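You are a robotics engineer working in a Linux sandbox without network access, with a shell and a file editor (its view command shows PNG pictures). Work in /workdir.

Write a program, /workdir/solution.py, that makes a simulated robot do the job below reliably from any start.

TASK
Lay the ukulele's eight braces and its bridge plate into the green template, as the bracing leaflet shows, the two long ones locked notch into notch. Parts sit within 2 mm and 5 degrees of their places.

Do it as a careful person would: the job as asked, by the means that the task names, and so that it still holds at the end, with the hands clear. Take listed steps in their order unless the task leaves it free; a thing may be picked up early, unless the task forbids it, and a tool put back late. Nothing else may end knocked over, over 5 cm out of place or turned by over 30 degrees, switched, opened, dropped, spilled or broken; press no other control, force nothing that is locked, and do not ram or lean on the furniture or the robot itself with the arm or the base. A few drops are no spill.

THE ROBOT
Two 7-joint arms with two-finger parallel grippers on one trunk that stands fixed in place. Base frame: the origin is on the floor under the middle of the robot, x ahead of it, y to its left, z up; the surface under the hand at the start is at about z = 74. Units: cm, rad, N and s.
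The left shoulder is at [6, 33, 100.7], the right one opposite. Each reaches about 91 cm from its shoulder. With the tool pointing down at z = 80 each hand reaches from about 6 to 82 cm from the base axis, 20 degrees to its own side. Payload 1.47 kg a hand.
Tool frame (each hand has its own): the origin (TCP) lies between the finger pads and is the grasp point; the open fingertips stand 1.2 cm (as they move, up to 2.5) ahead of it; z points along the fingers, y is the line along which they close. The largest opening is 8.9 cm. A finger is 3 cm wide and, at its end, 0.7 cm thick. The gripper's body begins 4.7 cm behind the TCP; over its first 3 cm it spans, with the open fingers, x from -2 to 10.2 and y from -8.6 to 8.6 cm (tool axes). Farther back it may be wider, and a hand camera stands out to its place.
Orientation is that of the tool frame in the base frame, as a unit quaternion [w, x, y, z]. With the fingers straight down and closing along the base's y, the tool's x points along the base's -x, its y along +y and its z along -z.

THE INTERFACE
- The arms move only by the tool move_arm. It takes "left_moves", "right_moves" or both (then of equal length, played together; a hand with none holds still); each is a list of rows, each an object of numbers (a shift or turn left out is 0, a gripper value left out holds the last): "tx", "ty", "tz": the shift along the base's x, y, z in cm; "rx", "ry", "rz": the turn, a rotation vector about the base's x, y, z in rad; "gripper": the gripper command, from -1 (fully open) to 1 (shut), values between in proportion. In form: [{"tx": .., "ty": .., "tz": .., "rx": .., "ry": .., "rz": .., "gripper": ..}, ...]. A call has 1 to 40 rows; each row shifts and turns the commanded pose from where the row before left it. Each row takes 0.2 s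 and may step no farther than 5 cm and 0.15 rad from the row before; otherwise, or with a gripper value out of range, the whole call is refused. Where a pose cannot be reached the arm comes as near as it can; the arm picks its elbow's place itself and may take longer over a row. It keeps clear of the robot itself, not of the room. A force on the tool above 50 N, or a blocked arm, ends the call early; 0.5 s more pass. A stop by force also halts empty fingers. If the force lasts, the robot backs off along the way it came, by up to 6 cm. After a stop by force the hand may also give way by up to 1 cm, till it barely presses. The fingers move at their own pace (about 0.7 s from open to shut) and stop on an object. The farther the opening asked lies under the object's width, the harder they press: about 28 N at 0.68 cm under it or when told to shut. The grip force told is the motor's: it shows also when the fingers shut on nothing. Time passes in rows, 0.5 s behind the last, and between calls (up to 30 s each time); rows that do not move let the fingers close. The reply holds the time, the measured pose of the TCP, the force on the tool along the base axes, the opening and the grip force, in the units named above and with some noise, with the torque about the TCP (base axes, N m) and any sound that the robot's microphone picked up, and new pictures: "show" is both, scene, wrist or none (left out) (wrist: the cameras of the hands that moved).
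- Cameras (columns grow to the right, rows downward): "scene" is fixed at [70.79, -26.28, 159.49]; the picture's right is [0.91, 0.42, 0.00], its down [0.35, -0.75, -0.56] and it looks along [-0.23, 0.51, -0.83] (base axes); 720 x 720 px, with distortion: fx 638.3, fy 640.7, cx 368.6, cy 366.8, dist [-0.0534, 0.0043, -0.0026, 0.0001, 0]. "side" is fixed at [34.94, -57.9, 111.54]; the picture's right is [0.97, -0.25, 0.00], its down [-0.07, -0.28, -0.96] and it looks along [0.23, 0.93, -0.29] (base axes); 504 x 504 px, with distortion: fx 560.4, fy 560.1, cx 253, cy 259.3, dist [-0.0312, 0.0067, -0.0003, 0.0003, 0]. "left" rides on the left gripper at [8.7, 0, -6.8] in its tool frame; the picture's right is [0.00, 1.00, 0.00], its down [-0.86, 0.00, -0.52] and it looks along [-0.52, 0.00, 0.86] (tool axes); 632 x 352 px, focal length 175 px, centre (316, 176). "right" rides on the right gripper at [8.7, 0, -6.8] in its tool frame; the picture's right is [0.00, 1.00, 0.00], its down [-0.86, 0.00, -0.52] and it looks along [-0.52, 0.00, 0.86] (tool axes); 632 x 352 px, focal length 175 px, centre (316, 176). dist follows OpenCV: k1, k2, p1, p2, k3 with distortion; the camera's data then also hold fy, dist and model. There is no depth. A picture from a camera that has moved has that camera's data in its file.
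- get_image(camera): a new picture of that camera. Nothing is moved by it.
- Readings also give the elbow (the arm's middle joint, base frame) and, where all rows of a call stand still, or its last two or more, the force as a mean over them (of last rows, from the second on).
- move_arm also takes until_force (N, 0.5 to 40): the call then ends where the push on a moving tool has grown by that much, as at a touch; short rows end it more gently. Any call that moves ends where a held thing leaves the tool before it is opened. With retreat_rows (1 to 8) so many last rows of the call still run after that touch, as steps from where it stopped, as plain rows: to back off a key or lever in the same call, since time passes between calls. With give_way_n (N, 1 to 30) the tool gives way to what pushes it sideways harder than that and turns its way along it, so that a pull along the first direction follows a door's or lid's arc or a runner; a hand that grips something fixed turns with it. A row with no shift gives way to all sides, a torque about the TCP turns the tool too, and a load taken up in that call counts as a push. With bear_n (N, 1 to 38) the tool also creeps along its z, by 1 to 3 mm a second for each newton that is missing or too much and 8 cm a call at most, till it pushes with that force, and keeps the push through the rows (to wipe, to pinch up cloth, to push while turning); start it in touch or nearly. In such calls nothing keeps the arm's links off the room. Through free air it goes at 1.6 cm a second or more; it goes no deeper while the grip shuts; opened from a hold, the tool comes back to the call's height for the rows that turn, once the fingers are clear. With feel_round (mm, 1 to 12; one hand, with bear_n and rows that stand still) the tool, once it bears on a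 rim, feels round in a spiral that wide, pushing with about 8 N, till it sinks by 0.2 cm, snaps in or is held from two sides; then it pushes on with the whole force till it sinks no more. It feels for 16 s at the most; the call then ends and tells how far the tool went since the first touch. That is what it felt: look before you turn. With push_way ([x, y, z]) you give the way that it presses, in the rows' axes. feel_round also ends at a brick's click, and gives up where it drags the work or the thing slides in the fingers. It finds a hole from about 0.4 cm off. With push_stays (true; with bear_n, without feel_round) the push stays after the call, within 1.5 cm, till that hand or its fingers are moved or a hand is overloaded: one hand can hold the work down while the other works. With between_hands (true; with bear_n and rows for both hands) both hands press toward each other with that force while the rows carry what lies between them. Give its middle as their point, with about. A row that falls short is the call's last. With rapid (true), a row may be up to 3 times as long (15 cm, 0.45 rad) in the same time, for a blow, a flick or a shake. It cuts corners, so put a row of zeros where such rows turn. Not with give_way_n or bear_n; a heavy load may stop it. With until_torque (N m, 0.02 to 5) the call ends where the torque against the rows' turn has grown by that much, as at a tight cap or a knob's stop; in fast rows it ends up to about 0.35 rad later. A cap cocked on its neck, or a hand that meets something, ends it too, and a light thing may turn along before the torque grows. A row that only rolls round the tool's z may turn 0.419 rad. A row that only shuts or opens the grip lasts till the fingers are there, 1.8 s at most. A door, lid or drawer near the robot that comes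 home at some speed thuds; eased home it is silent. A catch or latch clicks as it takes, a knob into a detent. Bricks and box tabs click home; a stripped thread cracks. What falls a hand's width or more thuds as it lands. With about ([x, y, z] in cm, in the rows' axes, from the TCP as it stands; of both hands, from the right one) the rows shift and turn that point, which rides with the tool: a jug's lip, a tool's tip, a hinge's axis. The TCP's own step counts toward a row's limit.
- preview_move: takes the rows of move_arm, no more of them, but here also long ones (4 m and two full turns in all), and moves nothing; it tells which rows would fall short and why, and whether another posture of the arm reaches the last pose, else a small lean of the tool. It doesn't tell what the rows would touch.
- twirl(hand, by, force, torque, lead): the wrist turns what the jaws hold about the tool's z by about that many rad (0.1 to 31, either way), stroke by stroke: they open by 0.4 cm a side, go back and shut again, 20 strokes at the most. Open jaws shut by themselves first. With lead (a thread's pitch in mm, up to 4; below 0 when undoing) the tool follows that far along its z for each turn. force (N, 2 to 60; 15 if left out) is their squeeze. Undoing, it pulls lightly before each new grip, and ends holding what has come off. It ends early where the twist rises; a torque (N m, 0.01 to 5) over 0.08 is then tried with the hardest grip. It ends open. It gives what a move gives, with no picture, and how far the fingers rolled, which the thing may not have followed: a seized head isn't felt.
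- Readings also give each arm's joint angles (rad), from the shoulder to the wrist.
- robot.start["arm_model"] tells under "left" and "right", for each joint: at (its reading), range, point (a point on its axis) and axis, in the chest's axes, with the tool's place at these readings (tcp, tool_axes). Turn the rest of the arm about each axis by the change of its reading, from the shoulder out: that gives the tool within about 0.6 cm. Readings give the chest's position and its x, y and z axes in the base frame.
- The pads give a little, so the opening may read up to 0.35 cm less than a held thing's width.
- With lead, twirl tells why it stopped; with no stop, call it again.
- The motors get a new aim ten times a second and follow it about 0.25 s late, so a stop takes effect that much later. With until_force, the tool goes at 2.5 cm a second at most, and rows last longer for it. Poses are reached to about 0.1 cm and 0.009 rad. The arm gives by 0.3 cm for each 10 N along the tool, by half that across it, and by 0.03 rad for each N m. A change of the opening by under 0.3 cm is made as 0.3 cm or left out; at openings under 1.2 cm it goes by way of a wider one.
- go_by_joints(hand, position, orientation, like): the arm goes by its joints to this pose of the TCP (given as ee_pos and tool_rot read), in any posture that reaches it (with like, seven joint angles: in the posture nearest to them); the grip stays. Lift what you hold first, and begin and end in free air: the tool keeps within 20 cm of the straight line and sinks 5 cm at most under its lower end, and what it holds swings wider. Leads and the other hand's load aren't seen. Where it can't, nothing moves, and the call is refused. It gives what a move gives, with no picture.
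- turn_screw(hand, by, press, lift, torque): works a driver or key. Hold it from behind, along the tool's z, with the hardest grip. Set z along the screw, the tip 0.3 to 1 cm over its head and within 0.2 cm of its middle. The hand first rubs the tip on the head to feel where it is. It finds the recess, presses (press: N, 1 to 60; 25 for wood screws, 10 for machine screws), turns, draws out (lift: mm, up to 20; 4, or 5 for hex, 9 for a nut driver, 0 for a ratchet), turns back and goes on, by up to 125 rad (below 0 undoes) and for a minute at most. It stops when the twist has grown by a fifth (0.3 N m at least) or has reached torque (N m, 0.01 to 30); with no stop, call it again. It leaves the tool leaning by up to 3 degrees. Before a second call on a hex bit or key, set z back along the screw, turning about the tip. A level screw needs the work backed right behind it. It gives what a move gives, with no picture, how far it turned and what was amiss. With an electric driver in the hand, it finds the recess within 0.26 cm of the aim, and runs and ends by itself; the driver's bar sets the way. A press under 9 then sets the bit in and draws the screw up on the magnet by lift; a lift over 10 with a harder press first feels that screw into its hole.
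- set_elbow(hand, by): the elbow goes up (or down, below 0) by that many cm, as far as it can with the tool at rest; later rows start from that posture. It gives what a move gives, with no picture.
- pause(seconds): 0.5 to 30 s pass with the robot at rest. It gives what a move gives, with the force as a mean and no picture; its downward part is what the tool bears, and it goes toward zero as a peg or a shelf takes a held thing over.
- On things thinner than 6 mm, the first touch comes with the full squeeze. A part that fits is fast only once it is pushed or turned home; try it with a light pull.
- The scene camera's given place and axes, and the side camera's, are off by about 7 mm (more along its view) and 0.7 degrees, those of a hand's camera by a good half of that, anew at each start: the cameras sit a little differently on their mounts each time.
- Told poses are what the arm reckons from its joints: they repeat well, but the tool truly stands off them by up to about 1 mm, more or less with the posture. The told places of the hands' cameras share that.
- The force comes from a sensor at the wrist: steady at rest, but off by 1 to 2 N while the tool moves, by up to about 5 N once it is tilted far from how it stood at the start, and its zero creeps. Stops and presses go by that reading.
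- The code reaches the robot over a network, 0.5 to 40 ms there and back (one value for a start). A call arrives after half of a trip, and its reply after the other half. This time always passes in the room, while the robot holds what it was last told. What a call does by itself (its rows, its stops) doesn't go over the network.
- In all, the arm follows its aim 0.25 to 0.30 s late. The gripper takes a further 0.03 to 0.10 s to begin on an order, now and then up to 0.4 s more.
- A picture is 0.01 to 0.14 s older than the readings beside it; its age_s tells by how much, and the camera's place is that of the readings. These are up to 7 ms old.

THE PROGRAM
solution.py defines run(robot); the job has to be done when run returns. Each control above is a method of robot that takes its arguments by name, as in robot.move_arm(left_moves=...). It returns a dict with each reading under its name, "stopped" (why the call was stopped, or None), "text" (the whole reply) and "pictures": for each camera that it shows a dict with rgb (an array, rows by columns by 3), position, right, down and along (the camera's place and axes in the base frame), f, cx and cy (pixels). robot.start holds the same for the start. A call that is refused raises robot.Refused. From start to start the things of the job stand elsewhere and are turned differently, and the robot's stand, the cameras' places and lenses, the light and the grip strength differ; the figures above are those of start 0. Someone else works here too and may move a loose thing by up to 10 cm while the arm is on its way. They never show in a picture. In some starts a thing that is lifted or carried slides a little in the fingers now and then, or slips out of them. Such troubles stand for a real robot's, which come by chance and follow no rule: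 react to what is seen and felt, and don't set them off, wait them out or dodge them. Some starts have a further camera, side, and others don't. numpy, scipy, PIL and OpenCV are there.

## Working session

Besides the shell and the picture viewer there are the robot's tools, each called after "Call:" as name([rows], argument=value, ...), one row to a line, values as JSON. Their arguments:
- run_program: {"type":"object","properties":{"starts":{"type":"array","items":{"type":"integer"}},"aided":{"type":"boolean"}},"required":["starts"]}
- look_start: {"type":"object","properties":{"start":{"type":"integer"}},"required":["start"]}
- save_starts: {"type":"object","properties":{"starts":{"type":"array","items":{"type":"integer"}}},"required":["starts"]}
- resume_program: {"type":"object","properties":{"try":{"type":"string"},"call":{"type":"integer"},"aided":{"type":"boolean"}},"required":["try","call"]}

Start 0 reads:
time: 0.0
left_ee_pos: [45.88, 40.51, 102.3]
left_tool_rot: [0.0, 0.0, 1.0, 0.0]
left_ft_force: [0.0, 0.0, 0.0]
left_ft_torque: [0.0, 0.0, 0.0]
left_opening: 8.88
left_grasp_force: 0.1
left_joint angles: [-0.635, -0.265, 0.401, 2.133, 0.108, 1.257, 2.861]
left_elbow: [4.81, 29.49, 130.19]
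right_ee_pos: [46.18, -2.36, 102.15]
right_tool_rot: [-0.001, 0.001, 1.0, -0.001]
right_ft_force: [0.0, 0.0, 0.0]
right_ft_torque: [0.0, 0.0, 0.0]
right_opening: 8.88
right_grasp_force: 0.1
right_joint angles: [0.504, 0.094, 0.155, 1.772, -0.016, 1.279, -2.477]
right_elbow: [12.6, -28.39, 129.4]
chest position: [-0.01, -0.0, 100.69]
chest axes: [[1.0, 0.0004, 0.0], [-0.0004, 1.0, 0.0], [0.0, 0.0, 1.0]]
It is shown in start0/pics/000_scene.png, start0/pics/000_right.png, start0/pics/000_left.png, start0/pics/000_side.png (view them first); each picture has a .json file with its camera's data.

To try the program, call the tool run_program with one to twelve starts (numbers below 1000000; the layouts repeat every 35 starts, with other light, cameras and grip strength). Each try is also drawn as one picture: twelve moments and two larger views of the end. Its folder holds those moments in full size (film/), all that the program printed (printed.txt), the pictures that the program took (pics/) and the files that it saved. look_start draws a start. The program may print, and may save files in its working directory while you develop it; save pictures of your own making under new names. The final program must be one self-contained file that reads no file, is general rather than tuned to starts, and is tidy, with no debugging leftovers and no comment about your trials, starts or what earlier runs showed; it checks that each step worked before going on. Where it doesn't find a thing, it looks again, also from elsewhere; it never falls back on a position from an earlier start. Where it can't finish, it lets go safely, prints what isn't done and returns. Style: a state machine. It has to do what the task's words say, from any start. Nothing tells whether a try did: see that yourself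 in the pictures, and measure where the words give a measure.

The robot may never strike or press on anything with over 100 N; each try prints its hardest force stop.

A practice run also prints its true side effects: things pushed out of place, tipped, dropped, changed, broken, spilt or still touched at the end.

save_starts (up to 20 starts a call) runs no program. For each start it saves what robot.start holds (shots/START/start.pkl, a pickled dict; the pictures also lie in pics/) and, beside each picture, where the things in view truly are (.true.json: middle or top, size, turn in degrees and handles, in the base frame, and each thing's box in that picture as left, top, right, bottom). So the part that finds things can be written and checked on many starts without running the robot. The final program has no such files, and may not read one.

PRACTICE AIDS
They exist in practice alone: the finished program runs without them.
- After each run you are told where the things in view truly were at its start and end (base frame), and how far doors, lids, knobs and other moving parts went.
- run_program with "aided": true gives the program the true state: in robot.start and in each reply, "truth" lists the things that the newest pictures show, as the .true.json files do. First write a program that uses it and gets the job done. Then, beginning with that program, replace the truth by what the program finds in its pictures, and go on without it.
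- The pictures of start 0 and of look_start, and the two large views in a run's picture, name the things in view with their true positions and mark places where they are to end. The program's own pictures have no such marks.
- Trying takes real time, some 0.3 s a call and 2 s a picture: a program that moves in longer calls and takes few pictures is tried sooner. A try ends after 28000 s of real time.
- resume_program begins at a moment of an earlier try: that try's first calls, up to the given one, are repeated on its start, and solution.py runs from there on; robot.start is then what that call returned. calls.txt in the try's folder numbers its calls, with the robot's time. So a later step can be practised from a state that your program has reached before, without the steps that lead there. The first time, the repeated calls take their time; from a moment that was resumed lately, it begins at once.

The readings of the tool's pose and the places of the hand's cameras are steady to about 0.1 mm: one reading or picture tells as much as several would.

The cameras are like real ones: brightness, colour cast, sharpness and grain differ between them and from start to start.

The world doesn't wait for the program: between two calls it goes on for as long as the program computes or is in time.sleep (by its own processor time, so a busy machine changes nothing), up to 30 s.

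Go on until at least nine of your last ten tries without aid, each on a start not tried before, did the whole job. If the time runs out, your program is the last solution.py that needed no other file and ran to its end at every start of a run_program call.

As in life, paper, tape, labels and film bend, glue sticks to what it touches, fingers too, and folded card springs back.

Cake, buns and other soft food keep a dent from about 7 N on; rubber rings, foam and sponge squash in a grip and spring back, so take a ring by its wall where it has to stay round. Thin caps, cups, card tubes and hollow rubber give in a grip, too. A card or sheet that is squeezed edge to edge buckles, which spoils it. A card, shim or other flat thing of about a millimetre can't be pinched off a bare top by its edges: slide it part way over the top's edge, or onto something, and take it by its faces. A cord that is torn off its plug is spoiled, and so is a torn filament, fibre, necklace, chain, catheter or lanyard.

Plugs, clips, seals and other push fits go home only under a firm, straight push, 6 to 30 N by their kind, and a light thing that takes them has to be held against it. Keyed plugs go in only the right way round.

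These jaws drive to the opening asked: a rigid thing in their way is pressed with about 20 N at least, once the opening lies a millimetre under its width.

```bash
cd /workdir; ls -laR . | head -50; cat start0/pics/*.json; nproc; free -g; python3 -c "import cv2, scipy, numpy; print(cv2.__version__, scipy.__version__, numpy.__version__)"
```

```text
.:
total 16
drwxr-xr-x  4 agent agent 4096 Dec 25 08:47 .
drwxr-xr-x 22 root  root  4096 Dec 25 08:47 ..
drwxr-xr-x  2 agent agent 4096 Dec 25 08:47 pics
drwxr-xr-x  3 agent agent 4096 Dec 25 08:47 start0

./pics:
total 8
drwxr-xr-x 2 agent agent 4096 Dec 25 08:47 .
drwxr-xr-x 4 agent agent 4096 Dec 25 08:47 ..

./start0:
total 12
drwxr-xr-x 3 agent agent 4096 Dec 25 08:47 .
drwxr-xr-x 4 agent agent 4096 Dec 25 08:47 ..
drwxr-xr-x 2 agent agent 4096 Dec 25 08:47 pics

./start0/pics:
total 1620
drwxr-xr-x 2 agent agent   4096 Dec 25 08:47 .
drwxr-xr-x 3 agent agent   4096 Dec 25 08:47 ..
-rw-r--r-- 1 agent agent    195 Jan  1  1970 000_left.json
-rw-r--r-- 1 agent agent 351763 Jan  1  1970 000_left.png
-rw-r--r-- 1 agent agent    193 Jan  1  1970 000_right.json
-rw-r--r-- 1 agent agent 308127 Jan  1  1970 000_right.png
-rw-r--r-- 1 agent agent    275 Jan  1  1970 000_scene.json
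-rw-r--r-- 1 agent agent 622539 Jan  1  1970 000_scene.png
-rw-r--r-- 1 agent agent    274 Jan  1  1970 000_side.json
-rw-r--r-- 1 agent agent 346965 Jan  1  1970 000_side.png
{"position": [37.16, 40.48, 109.08], "right": [-0.0004, 1.0, -0.0007], "down": [0.8567, 0.0008, 0.5157], "along": [0.5158, -0.0005, -0.8567], "f": 175.0, "cx": 316.0, "cy": 176.0, "age_s": 0.114}{"position": [37.5, -2.45, 108.89], "right": [0.0008, 1.0, -0.0019], "down": [0.8577, 0.0004, 0.5143], "along": [0.5143, -0.0021, -0.8577], "f": 175.0, "cx": 316.0, "cy": 176.0, "age_s": 0.111}{"position": [70.79, -26.28, 159.49], "right": [0.9079, 0.4193, 0.0], "down": [0.3484, -0.7543, -0.5564], "along": [-0.2333, 0.5052, -0.8309], "f": 638.3, "cx": 368.6, "cy": 366.8, "fy": 640.7, "dist": [-0.0534, 0.0043, -0.0026, 0.0001, 0], "model": "radial", "age_s": 0.129}{"position": [34.94, -57.9, 111.54], "right": [0.9694, -0.2457, 0.0], "down": [-0.0721, -0.2845, -0.956], "along": [0.2349, 0.9267, -0.2935], "f": 560.4, "cx": 253.0, "cy": 259.3, "fy": 560.1, "dist": [-0.0312, 0.0067, -0.0003, 0.0003, 0], "model": "radial", "age_s": 0.107}2
               total        used        free      shared  buff/cache   available
Mem:               3           0           3           0           0           3
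Swap:              0           0           0
4.12.0 1.16.1 2.3.5
```

View /workdir/start0/pics/000_scene.png

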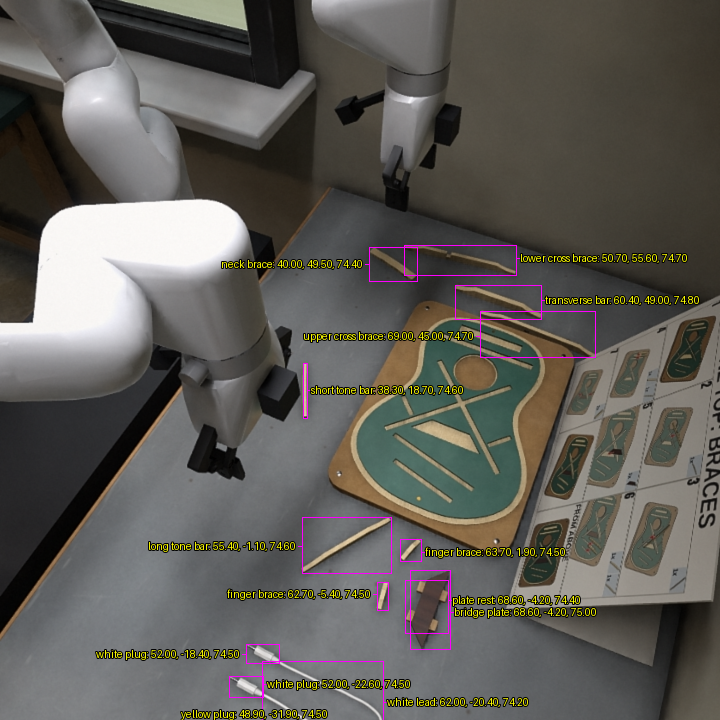

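View /workdir/start0/pics/000_right.png

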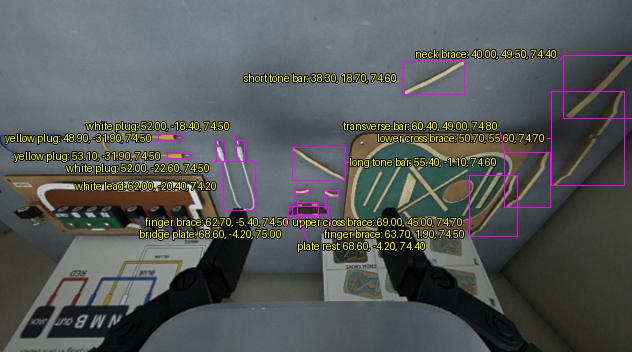

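View /workdir/start0/pics/000_left.png

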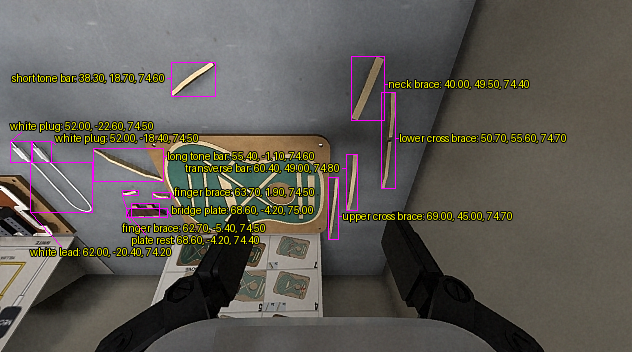

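View /workdir/start0/pics/000_side.png

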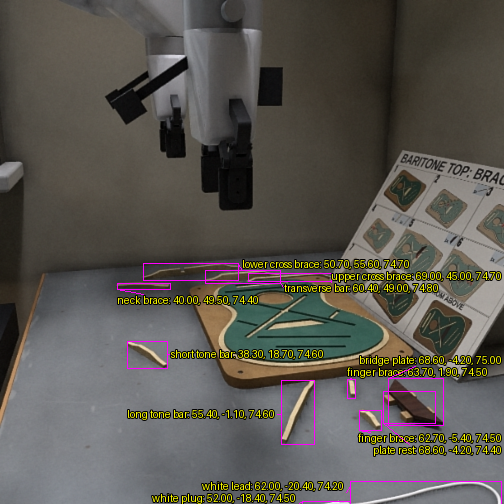

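Call:
save_starts(starts=[0,1,2,3,4,5,6,7,8,9,10,11,12,13,14,15,16,17,18,19])

```text
shots/0: start.pkl, pics/000_scene.true.json, pics/000_right.true.json, pics/000_left.true.json, pics/000_side.true.json
shots/1: start.pkl, pics/000_scene.true.json, pics/000_right.true.json, pics/000_left.true.json, pics/000_side.true.json
shots/2: start.pkl, pics/000_scene.true.json, pics/000_right.true.json, pics/000_left.true.json, pics/000_side.true.json
shots/3: start.pkl, pics/000_scene.true.json, pics/000_right.true.json, pics/000_left.true.json, pics/000_side.true.json
shots/4: start.pkl, pics/000_scene.true.json, pics/000_right.true.json, pics/000_left.true.json, pics/000_side.true.json
shots/5: start.pkl, pics/000_scene.true.json, pics/000_right.true.json, pics/000_left.true.json, pics/000_side.true.json
shots/6: start.pkl, pics/000_scene.true.json, pics/000_right.true.json, pics/000_left.true.json, pics/000_side.true.json
shots/7: start.pkl, pics/000_scene.true.json, pics/000_right.true.json, pics/000_left.true.json, pics/000_side.true.json
shots/8: start.pkl, pics/000_scene.true.json, pics/000_right.true.json, pics/000_left.true.json, pics/000_side.true.json
shots/9: start.pkl, pics/000_scene.true.json, pics/000_right.true.json, pics/000_left.true.json, pics/000_side.true.json
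shots/10: start.pkl, pics/000_scene.true.json, pics/000_right.true.json, pics/000_left.true.json, pics/000_side.true.json
shots/11: start.pkl, pics/000_scene.true.json, pics/000_right.true.json, pics/000_left.true.json, pics/000_side.true.json
shots/12: start.pkl, pics/000_scene.true.json, pics/000_right.true.json, pics/000_left.true.json, pics/000_side.true.json
shots/13: start.pkl, pics/000_scene.true.json, pics/000_right.true.json, pics/000_left.true.json, pics/000_side.true.json
shots/14: start.pkl, pics/000_scene.true.json, pics/000_right.true.json, pics/000_left.true.json, pics/000_side.true.json
shots/15: start.pkl, pics/000_scene.true.json, pics/000_right.true.json, pics/000_left.true.json, pics/000_side.true.json
shots/16: start.pkl, pics/000_scene.true.json, pics/000_right.true.json, pics/000_left.true.json, pics/000_side.true.json
shots/17: start.pkl, pics/000_scene.true.json, pics/000_right.true.json, pics/000_left.true.json, pics/000_side.true.json
shots/18: start.pkl, pics/000_scene.true.json, pics/000_right.true.json, pics/000_left.true.json, pics/000_side.true.json
shots/19: start.pkl, pics/000_scene.true.json, pics/000_right.true.json, pics/000_left.true.json, pics/000_side.true.json
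```

Call:
save_starts(starts=[20,21,22,23,24,25,26,27,28,29,30,31,32,33,34])

```text
shots/20: start.pkl, pics/000_scene.true.json, pics/000_right.true.json, pics/000_left.true.json, pics/000_side.true.json
shots/21: start.pkl, pics/000_scene.true.json, pics/000_right.true.json, pics/000_left.true.json, pics/000_side.true.json
shots/22: start.pkl, pics/000_scene.true.json, pics/000_right.true.json, pics/000_left.true.json, pics/000_side.true.json
shots/23: start.pkl, pics/000_scene.true.json, pics/000_right.true.json, pics/000_left.true.json, pics/000_side.true.json
shots/24: start.pkl, pics/000_scene.true.json, pics/000_right.true.json, pics/000_left.true.json, pics/000_side.true.json
shots/25: start.pkl, pics/000_scene.true.json, pics/000_right.true.json, pics/000_left.true.json, pics/000_side.true.json
shots/26: start.pkl, pics/000_scene.true.json, pics/000_right.true.json, pics/000_left.true.json, pics/000_side.true.json
shots/27: start.pkl, pics/000_scene.true.json, pics/000_right.true.json, pics/000_left.true.json, pics/000_side.true.json
shots/28: start.pkl, pics/000_scene.true.json, pics/000_right.true.json, pics/000_left.true.json, pics/000_side.true.json
shots/29: start.pkl, pics/000_scene.true.json, pics/000_right.true.json, pics/000_left.true.json, pics/000_side.true.json
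shots/30: start.pkl, pics/000_scene.true.json, pics/000_right.true.json, pics/000_left.true.json, pics/000_side.true.json
shots/31: start.pkl, pics/000_scene.true.json, pics/000_right.true.json, pics/000_left.true.json, pics/000_side.true.json
shots/32: start.pkl, pics/000_scene.true.json, pics/000_right.true.json, pics/000_left.true.json, pics/000_side.true.json
shots/33: start.pkl, pics/000_scene.true.json, pics/000_right.true.json, pics/000_left.true.json, pics/000_side.true.json
shots/34: start.pkl, pics/000_scene.true.json, pics/000_right.true.json, pics/000_left.true.json, pics/000_side.true.json
```

```bash
cd /workdir; ls shots/0 shots/0/pics; cat shots/0/pics/000_scene.true.json; echo; python3 -c "
import pickle
d=pickle.load(open('shots/0/start.pkl','rb'))
for k,v in d.items():
    if k=='pictures':
        for c,p in v.items(): print(c,{a:(b if a!='rgb' else b.shape) for a,b in p.items()})
    else: print(k,repr(v))
"
```

```text
shots/0:
pics
start.pkl

shots/0/pics:
000_left.json
000_left.png
000_left.true.json
000_right.json
000_right.png
000_right.true.json
000_scene.json
000_scene.png
000_scene.true.json
000_side.json
000_side.png
000_side.true.json
{"time_s": 0.0, "things": [{"name": "lower cross brace", "centre": [50.7, 55.6, 74.7], "size": [21.0, 0.7, 1.5], "yaw": 7.0, "tilt": 0, "foot_top_z": [74.0, 75.5], "box": [404, 245, 516, 275]}, {"name": "upper cross brace", "centre": [69.0, 45.0, 74.7], "size": [21.0, 0.7, 1.5], "yaw": -3.0, "tilt": 0, "foot_top_z": [74.0, 75.5], "box": [480, 311, 595, 357]}, {"name": "transverse bar", "centre": [60.4, 49.0, 74.8], "size": [15.8, 0.9, 1.6], "yaw": 0.0, "tilt": 0, "foot_top_z": [74.0, 75.6], "box": [455, 285, 541, 319]}, {"name": "neck brace", "centre": [40.0, 49.5, 74.4], "size": [10.4, 1.4, 0.8], "yaw": -17.0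, "tilt": 0, "foot_top_z": [74.0, 74.8], "box": [369, 247, 417, 281]}, {"name": "long tone bar", "centre": [55.4, -1.1, 74.6], "size": [14.0, 0.6, 1.3], "yaw": -124.0, "tilt": 0, "foot_top_z": [74.0, 75.3], "box": [302, 517, 391, 573]}, {"name": "short tone bar", "centre": [38.3, 18.7, 74.6], "size": [10.0, 0.6, 1.2], "yaw": 118.0, "tilt": 0, "foot_top_z": [74.0, 75.2], "box": [303, 363, 307, 418]}, {"name": "finger brace", "centre": [62.7, -5.4, 74.5], "size": [3.6, 0.6, 1.0], "yaw": 99.0, "tilt": 0, "foot_top_z": [74.0, 75.0], "box": [377, 582, 388, 610]}, {"name": "finger brace", "centre": [63.7, 1.9, 74.5], "size": [3.6, 0.6, 1.0], "yaw": 72.0, "tilt": 0, "foot_top_z": [74.0, 75.0], "box": [400, 539, 421, 561]}, {"name": "bridge plate", "centre": [68.6, -4.2, 75.0], "size": [2.4, 10.8, 0.4], "yaw": 2.0, "tilt": 0, "foot_top_z": [74.8, 75.2], "box": [410, 570, 450, 649]}, {"name": "white plug", "centre": [52.0, -18.4, 74.5], "size": [1.0, 1.0, 4.7], "yaw": 90.0, "tilt": 90, "foot_top_z": [74.0, 75.0], "box": [246, 644, 279, 663]}, {"name": "white plug", "centre": [52.0, -22.6, 74.5], "size": [1.0, 1.0, 4.7], "yaw": 90.0, "tilt": 90, "foot_top_z": [74.0, 75.0], "box": [229, 676, 263, 697]}, {"name": "plate rest", "centre": [68.6, -4.2, 74.4], "size": [5.4, 4.0, 0.8], "yaw": -88.0, "tilt": 0, "foot_top_z": [74.0, 74.8], "box": [405, 580, 448, 633]}, {"name": "white lead", "centre": [62.0, -20.4, 74.2], "corners": [[54.1, -18.4, 74.5], [54.1, -22.6, 74.5], [68.4, -21.8, 74.2], [68.7, -18.9, 74.2]], "top_z": 74.5, "box": [262, 661, 383, 746]}, {"name": "yellow plug", "centre": [48.9, -31.9, 74.5], "size": [1.0, 1.0, 4.7], "yaw": 0.0, "tilt": 90, "foot_top_z": [74.0, 75.0], "box": [181, 730, 195, 744]}, {"name": "yellow plug", "centre": [53.1, -31.9, 74.5], "size": [1.0, 1.0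, 4.7], "yaw": 0.0, "tilt": 90, "foot_top_z": [74.0, 75.0]}]}
stopped None
text 'time: 0.0\nleft_ee_pos: [45.88, 40.51, 102.3]\nleft_tool_rot: [0.0, 0.0, 1.0, 0.0]\nleft_ft_force: [0.0, 0.0, 0.0]\nleft_ft_torque: [0.0, 0.0, 0.0]\nleft_opening: 8.88\nleft_grasp_force: 0.1\nleft_joint angles: [-0.635, -0.265, 0.401, 2.133, 0.108, 1.257, 2.861]\nleft_elbow: [4.81, 29.49, 130.19]\nright_ee_pos: [46.18, -2.36, 102.15]\nright_tool_rot: [-0.001, 0.001, 1.0, -0.001]\nright_ft_force: [0.0, 0.0, 0.0]\nright_ft_torque: [0.0, 0.0, 0.0]\nright_opening: 8.88\nright_grasp_force: 0.1\nright_joint angles: [0.504, 0.094, 0.155, 1.772, -0.016, 1.279, -2.477]\nright_elbow: [12.6, -28.39, 129.4]\nchest position: [-0.01, -0.0, 100.69]\nchest axes: [[1.0, 0.0004, 0.0], [-0.0004, 1.0, 0.0], [0.0, 0.0, 1.0]]'
time 0.0
left_ee_pos [45.88, 40.51, 102.3]
left_tool_rot [0.0, 0.0, 1.0, 0.0]
left_ft_force [0.0, 0.0, 0.0]
left_ft_torque [0.0, 0.0, 0.0]
left_opening 8.88
left_grasp_force 0.1
left_joint angles [-0.635, -0.265, 0.401, 2.133, 0.108, 1.257, 2.861]
left_elbow [4.81, 29.49, 130.19]
right_ee_pos [46.18, -2.36, 102.15]
right_tool_rot [-0.001, 0.001, 1.0, -0.001]
right_ft_force [0.0, 0.0, 0.0]
right_ft_torque [0.0, 0.0, 0.0]
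right_opening 8.88
right_grasp_force 0.1
right_joint angles [0.504, 0.094, 0.155, 1.772, -0.016, 1.279, -2.477]
right_elbow [12.6, -28.39, 129.4]
chest position [-0.01, -0.0, 100.69]
chest axes [[1.0, 0.0004, 0.0], [-0.0004, 1.0, 0.0], [0.0, 0.0, 1.0]]
scene {'position': array([ 70.79, -26.28, 159.49]), 'right': array([0.9079, 0.4193, 0.    ]), 'down': array([ 0.3484, -0.7543, -0.5564]), 'along': array([-0.2333,  0.5052, -0.8309]), 'f': 638.3, 'cx': 368.6, 'cy': 366.8, 'fy': 640.7, 'dist': array([-0.0534,  0.0043, -0.0026,  0.0001,  0.    ]), 'model': 'radial', 'age_s': 0.129, 'rgb': (720, 720, 3)}
right {'position': array([ 37.5 ,  -2.45, 108.89]), 'right': array([ 8.0e-04,  1.0e+00, -1.9e-03]), 'down': array([8.577e-01, 4.000e-04, 5.143e-01]), 'along': array([ 0.5143, -0.0021, -0.8577]), 'f': 175.0, 'cx': 316.0, 'cy': 176.0, 'age_s': 0.111, 'rgb': (352, 632, 3)}
left {'position': array([ 37.16,  40.48, 109.08]), 'right': array([-4.e-04,  1.e+00, -7.e-04]), 'down': array([8.567e-01, 8.000e-04, 5.157e-01]), 'along': array([ 5.158e-01, -5.000e-04, -8.567e-01]), 'f': 175.0, 'cx': 316.0, 'cy': 176.0, 'age_s': 0.114, 'rgb': (352, 632, 3)}
side {'position': array([ 34.94, -57.9 , 111.54]), 'right': array([ 0.9694, -0.2457,  0.    ]), 'down': array([-0.0721, -0.2845, -0.956 ]), 'along': array([ 0.2349,  0.9267, -0.2935]), 'f': 560.4, 'cx': 253.0, 'cy': 259.3, 'fy': 560.1, 'dist': array([-0.0312,  0.0067, -0.0003,  0.0003,  0.    ]), 'model': 'radial', 'age_s': 0.107, 'rgb': (504, 504, 3)}
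arm_model {'left': {'at': [-0.63495, -0.26599, 0.40143, 2.13244, 0.10804, 1.25681, 2.86094], 'range': [[-3.05433, 3.05433], [-2.02458, 2.05949], [-3.05433, 3.05433], [-0.05236, 3.15905], [-3.05433, 3.05433], [-1.65806, 3.10669], [-3.05433, 3.05433]], 'point': [[6.0, 33.0, 0.0], [6.0, 33.0, 0.0], [-0.2, 28.43, 28.27], [4.77, 29.55, 29.54], [38.59, 38.4, 26.29], [38.59, 38.4, 26.29], [45.9, 40.5, 16.58]], 'axis': [[0.0, 0.0, -1.0], [-0.5932, 0.8051, 0.0], [0.2117, 0.1559, -0.9648], [-0.2426, 0.9647, 0.1027], [-0.9141, -0.2627, 0.309], [-0.2762, 0.9611, 0.0001], [0.0002, -0.0001, 1.0]], 'slides': [False, False, False, False, False, False, False], 'tcp': [45.89, 40.5, 1.6], 'tool_axes': [[-1.0, 0.0009, 0.0002], [0.0009, 1.0, 0.0001], [-0.0002, 0.0001, -1.0]]}, 'right': {'at': [0.50388, 0.09495, 0.15533, 1.77151, -0.01501, 1.27863, -2.47662], 'range': [[-3.05433, 3.05433], [-2.02458, 2.05949], [-3.05433, 3.05433], [-0.05236, 3.15905], [-3.05433, 3.05433], [-1.65806, 3.10669], [-3.05433, 3.05433]], 'point': [[6.0, -33.0, 0.0], [6.0, -33.0, 0.0], [8.43, -31.66, 29.17], [12.56, -28.45, 28.68], [40.24, -6.99, 26.15], [40.24, -6.99, 26.15], [46.21, -2.33, 16.43]], 'axis': [[0.0, 0.0, 1.0], [-0.4828, 0.8758, 0.0], [0.083, 0.0458, 0.9955], [-0.6119, 0.7908, 0.0147], [0.7542, 0.589, -0.2903], [-0.6154, 0.7882, 0.0003], [-0.002, -0.0012, -1.0]], 'slides': [False, False, False, False, False, False, False], 'tcp': [46.18, -2.34, 1.45], 'tool_axes': [[-1.0, 0.0021, 0.002], [0.0021, 1.0, -0.0012], [-0.002, -0.0012, -1.0]]}}
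```

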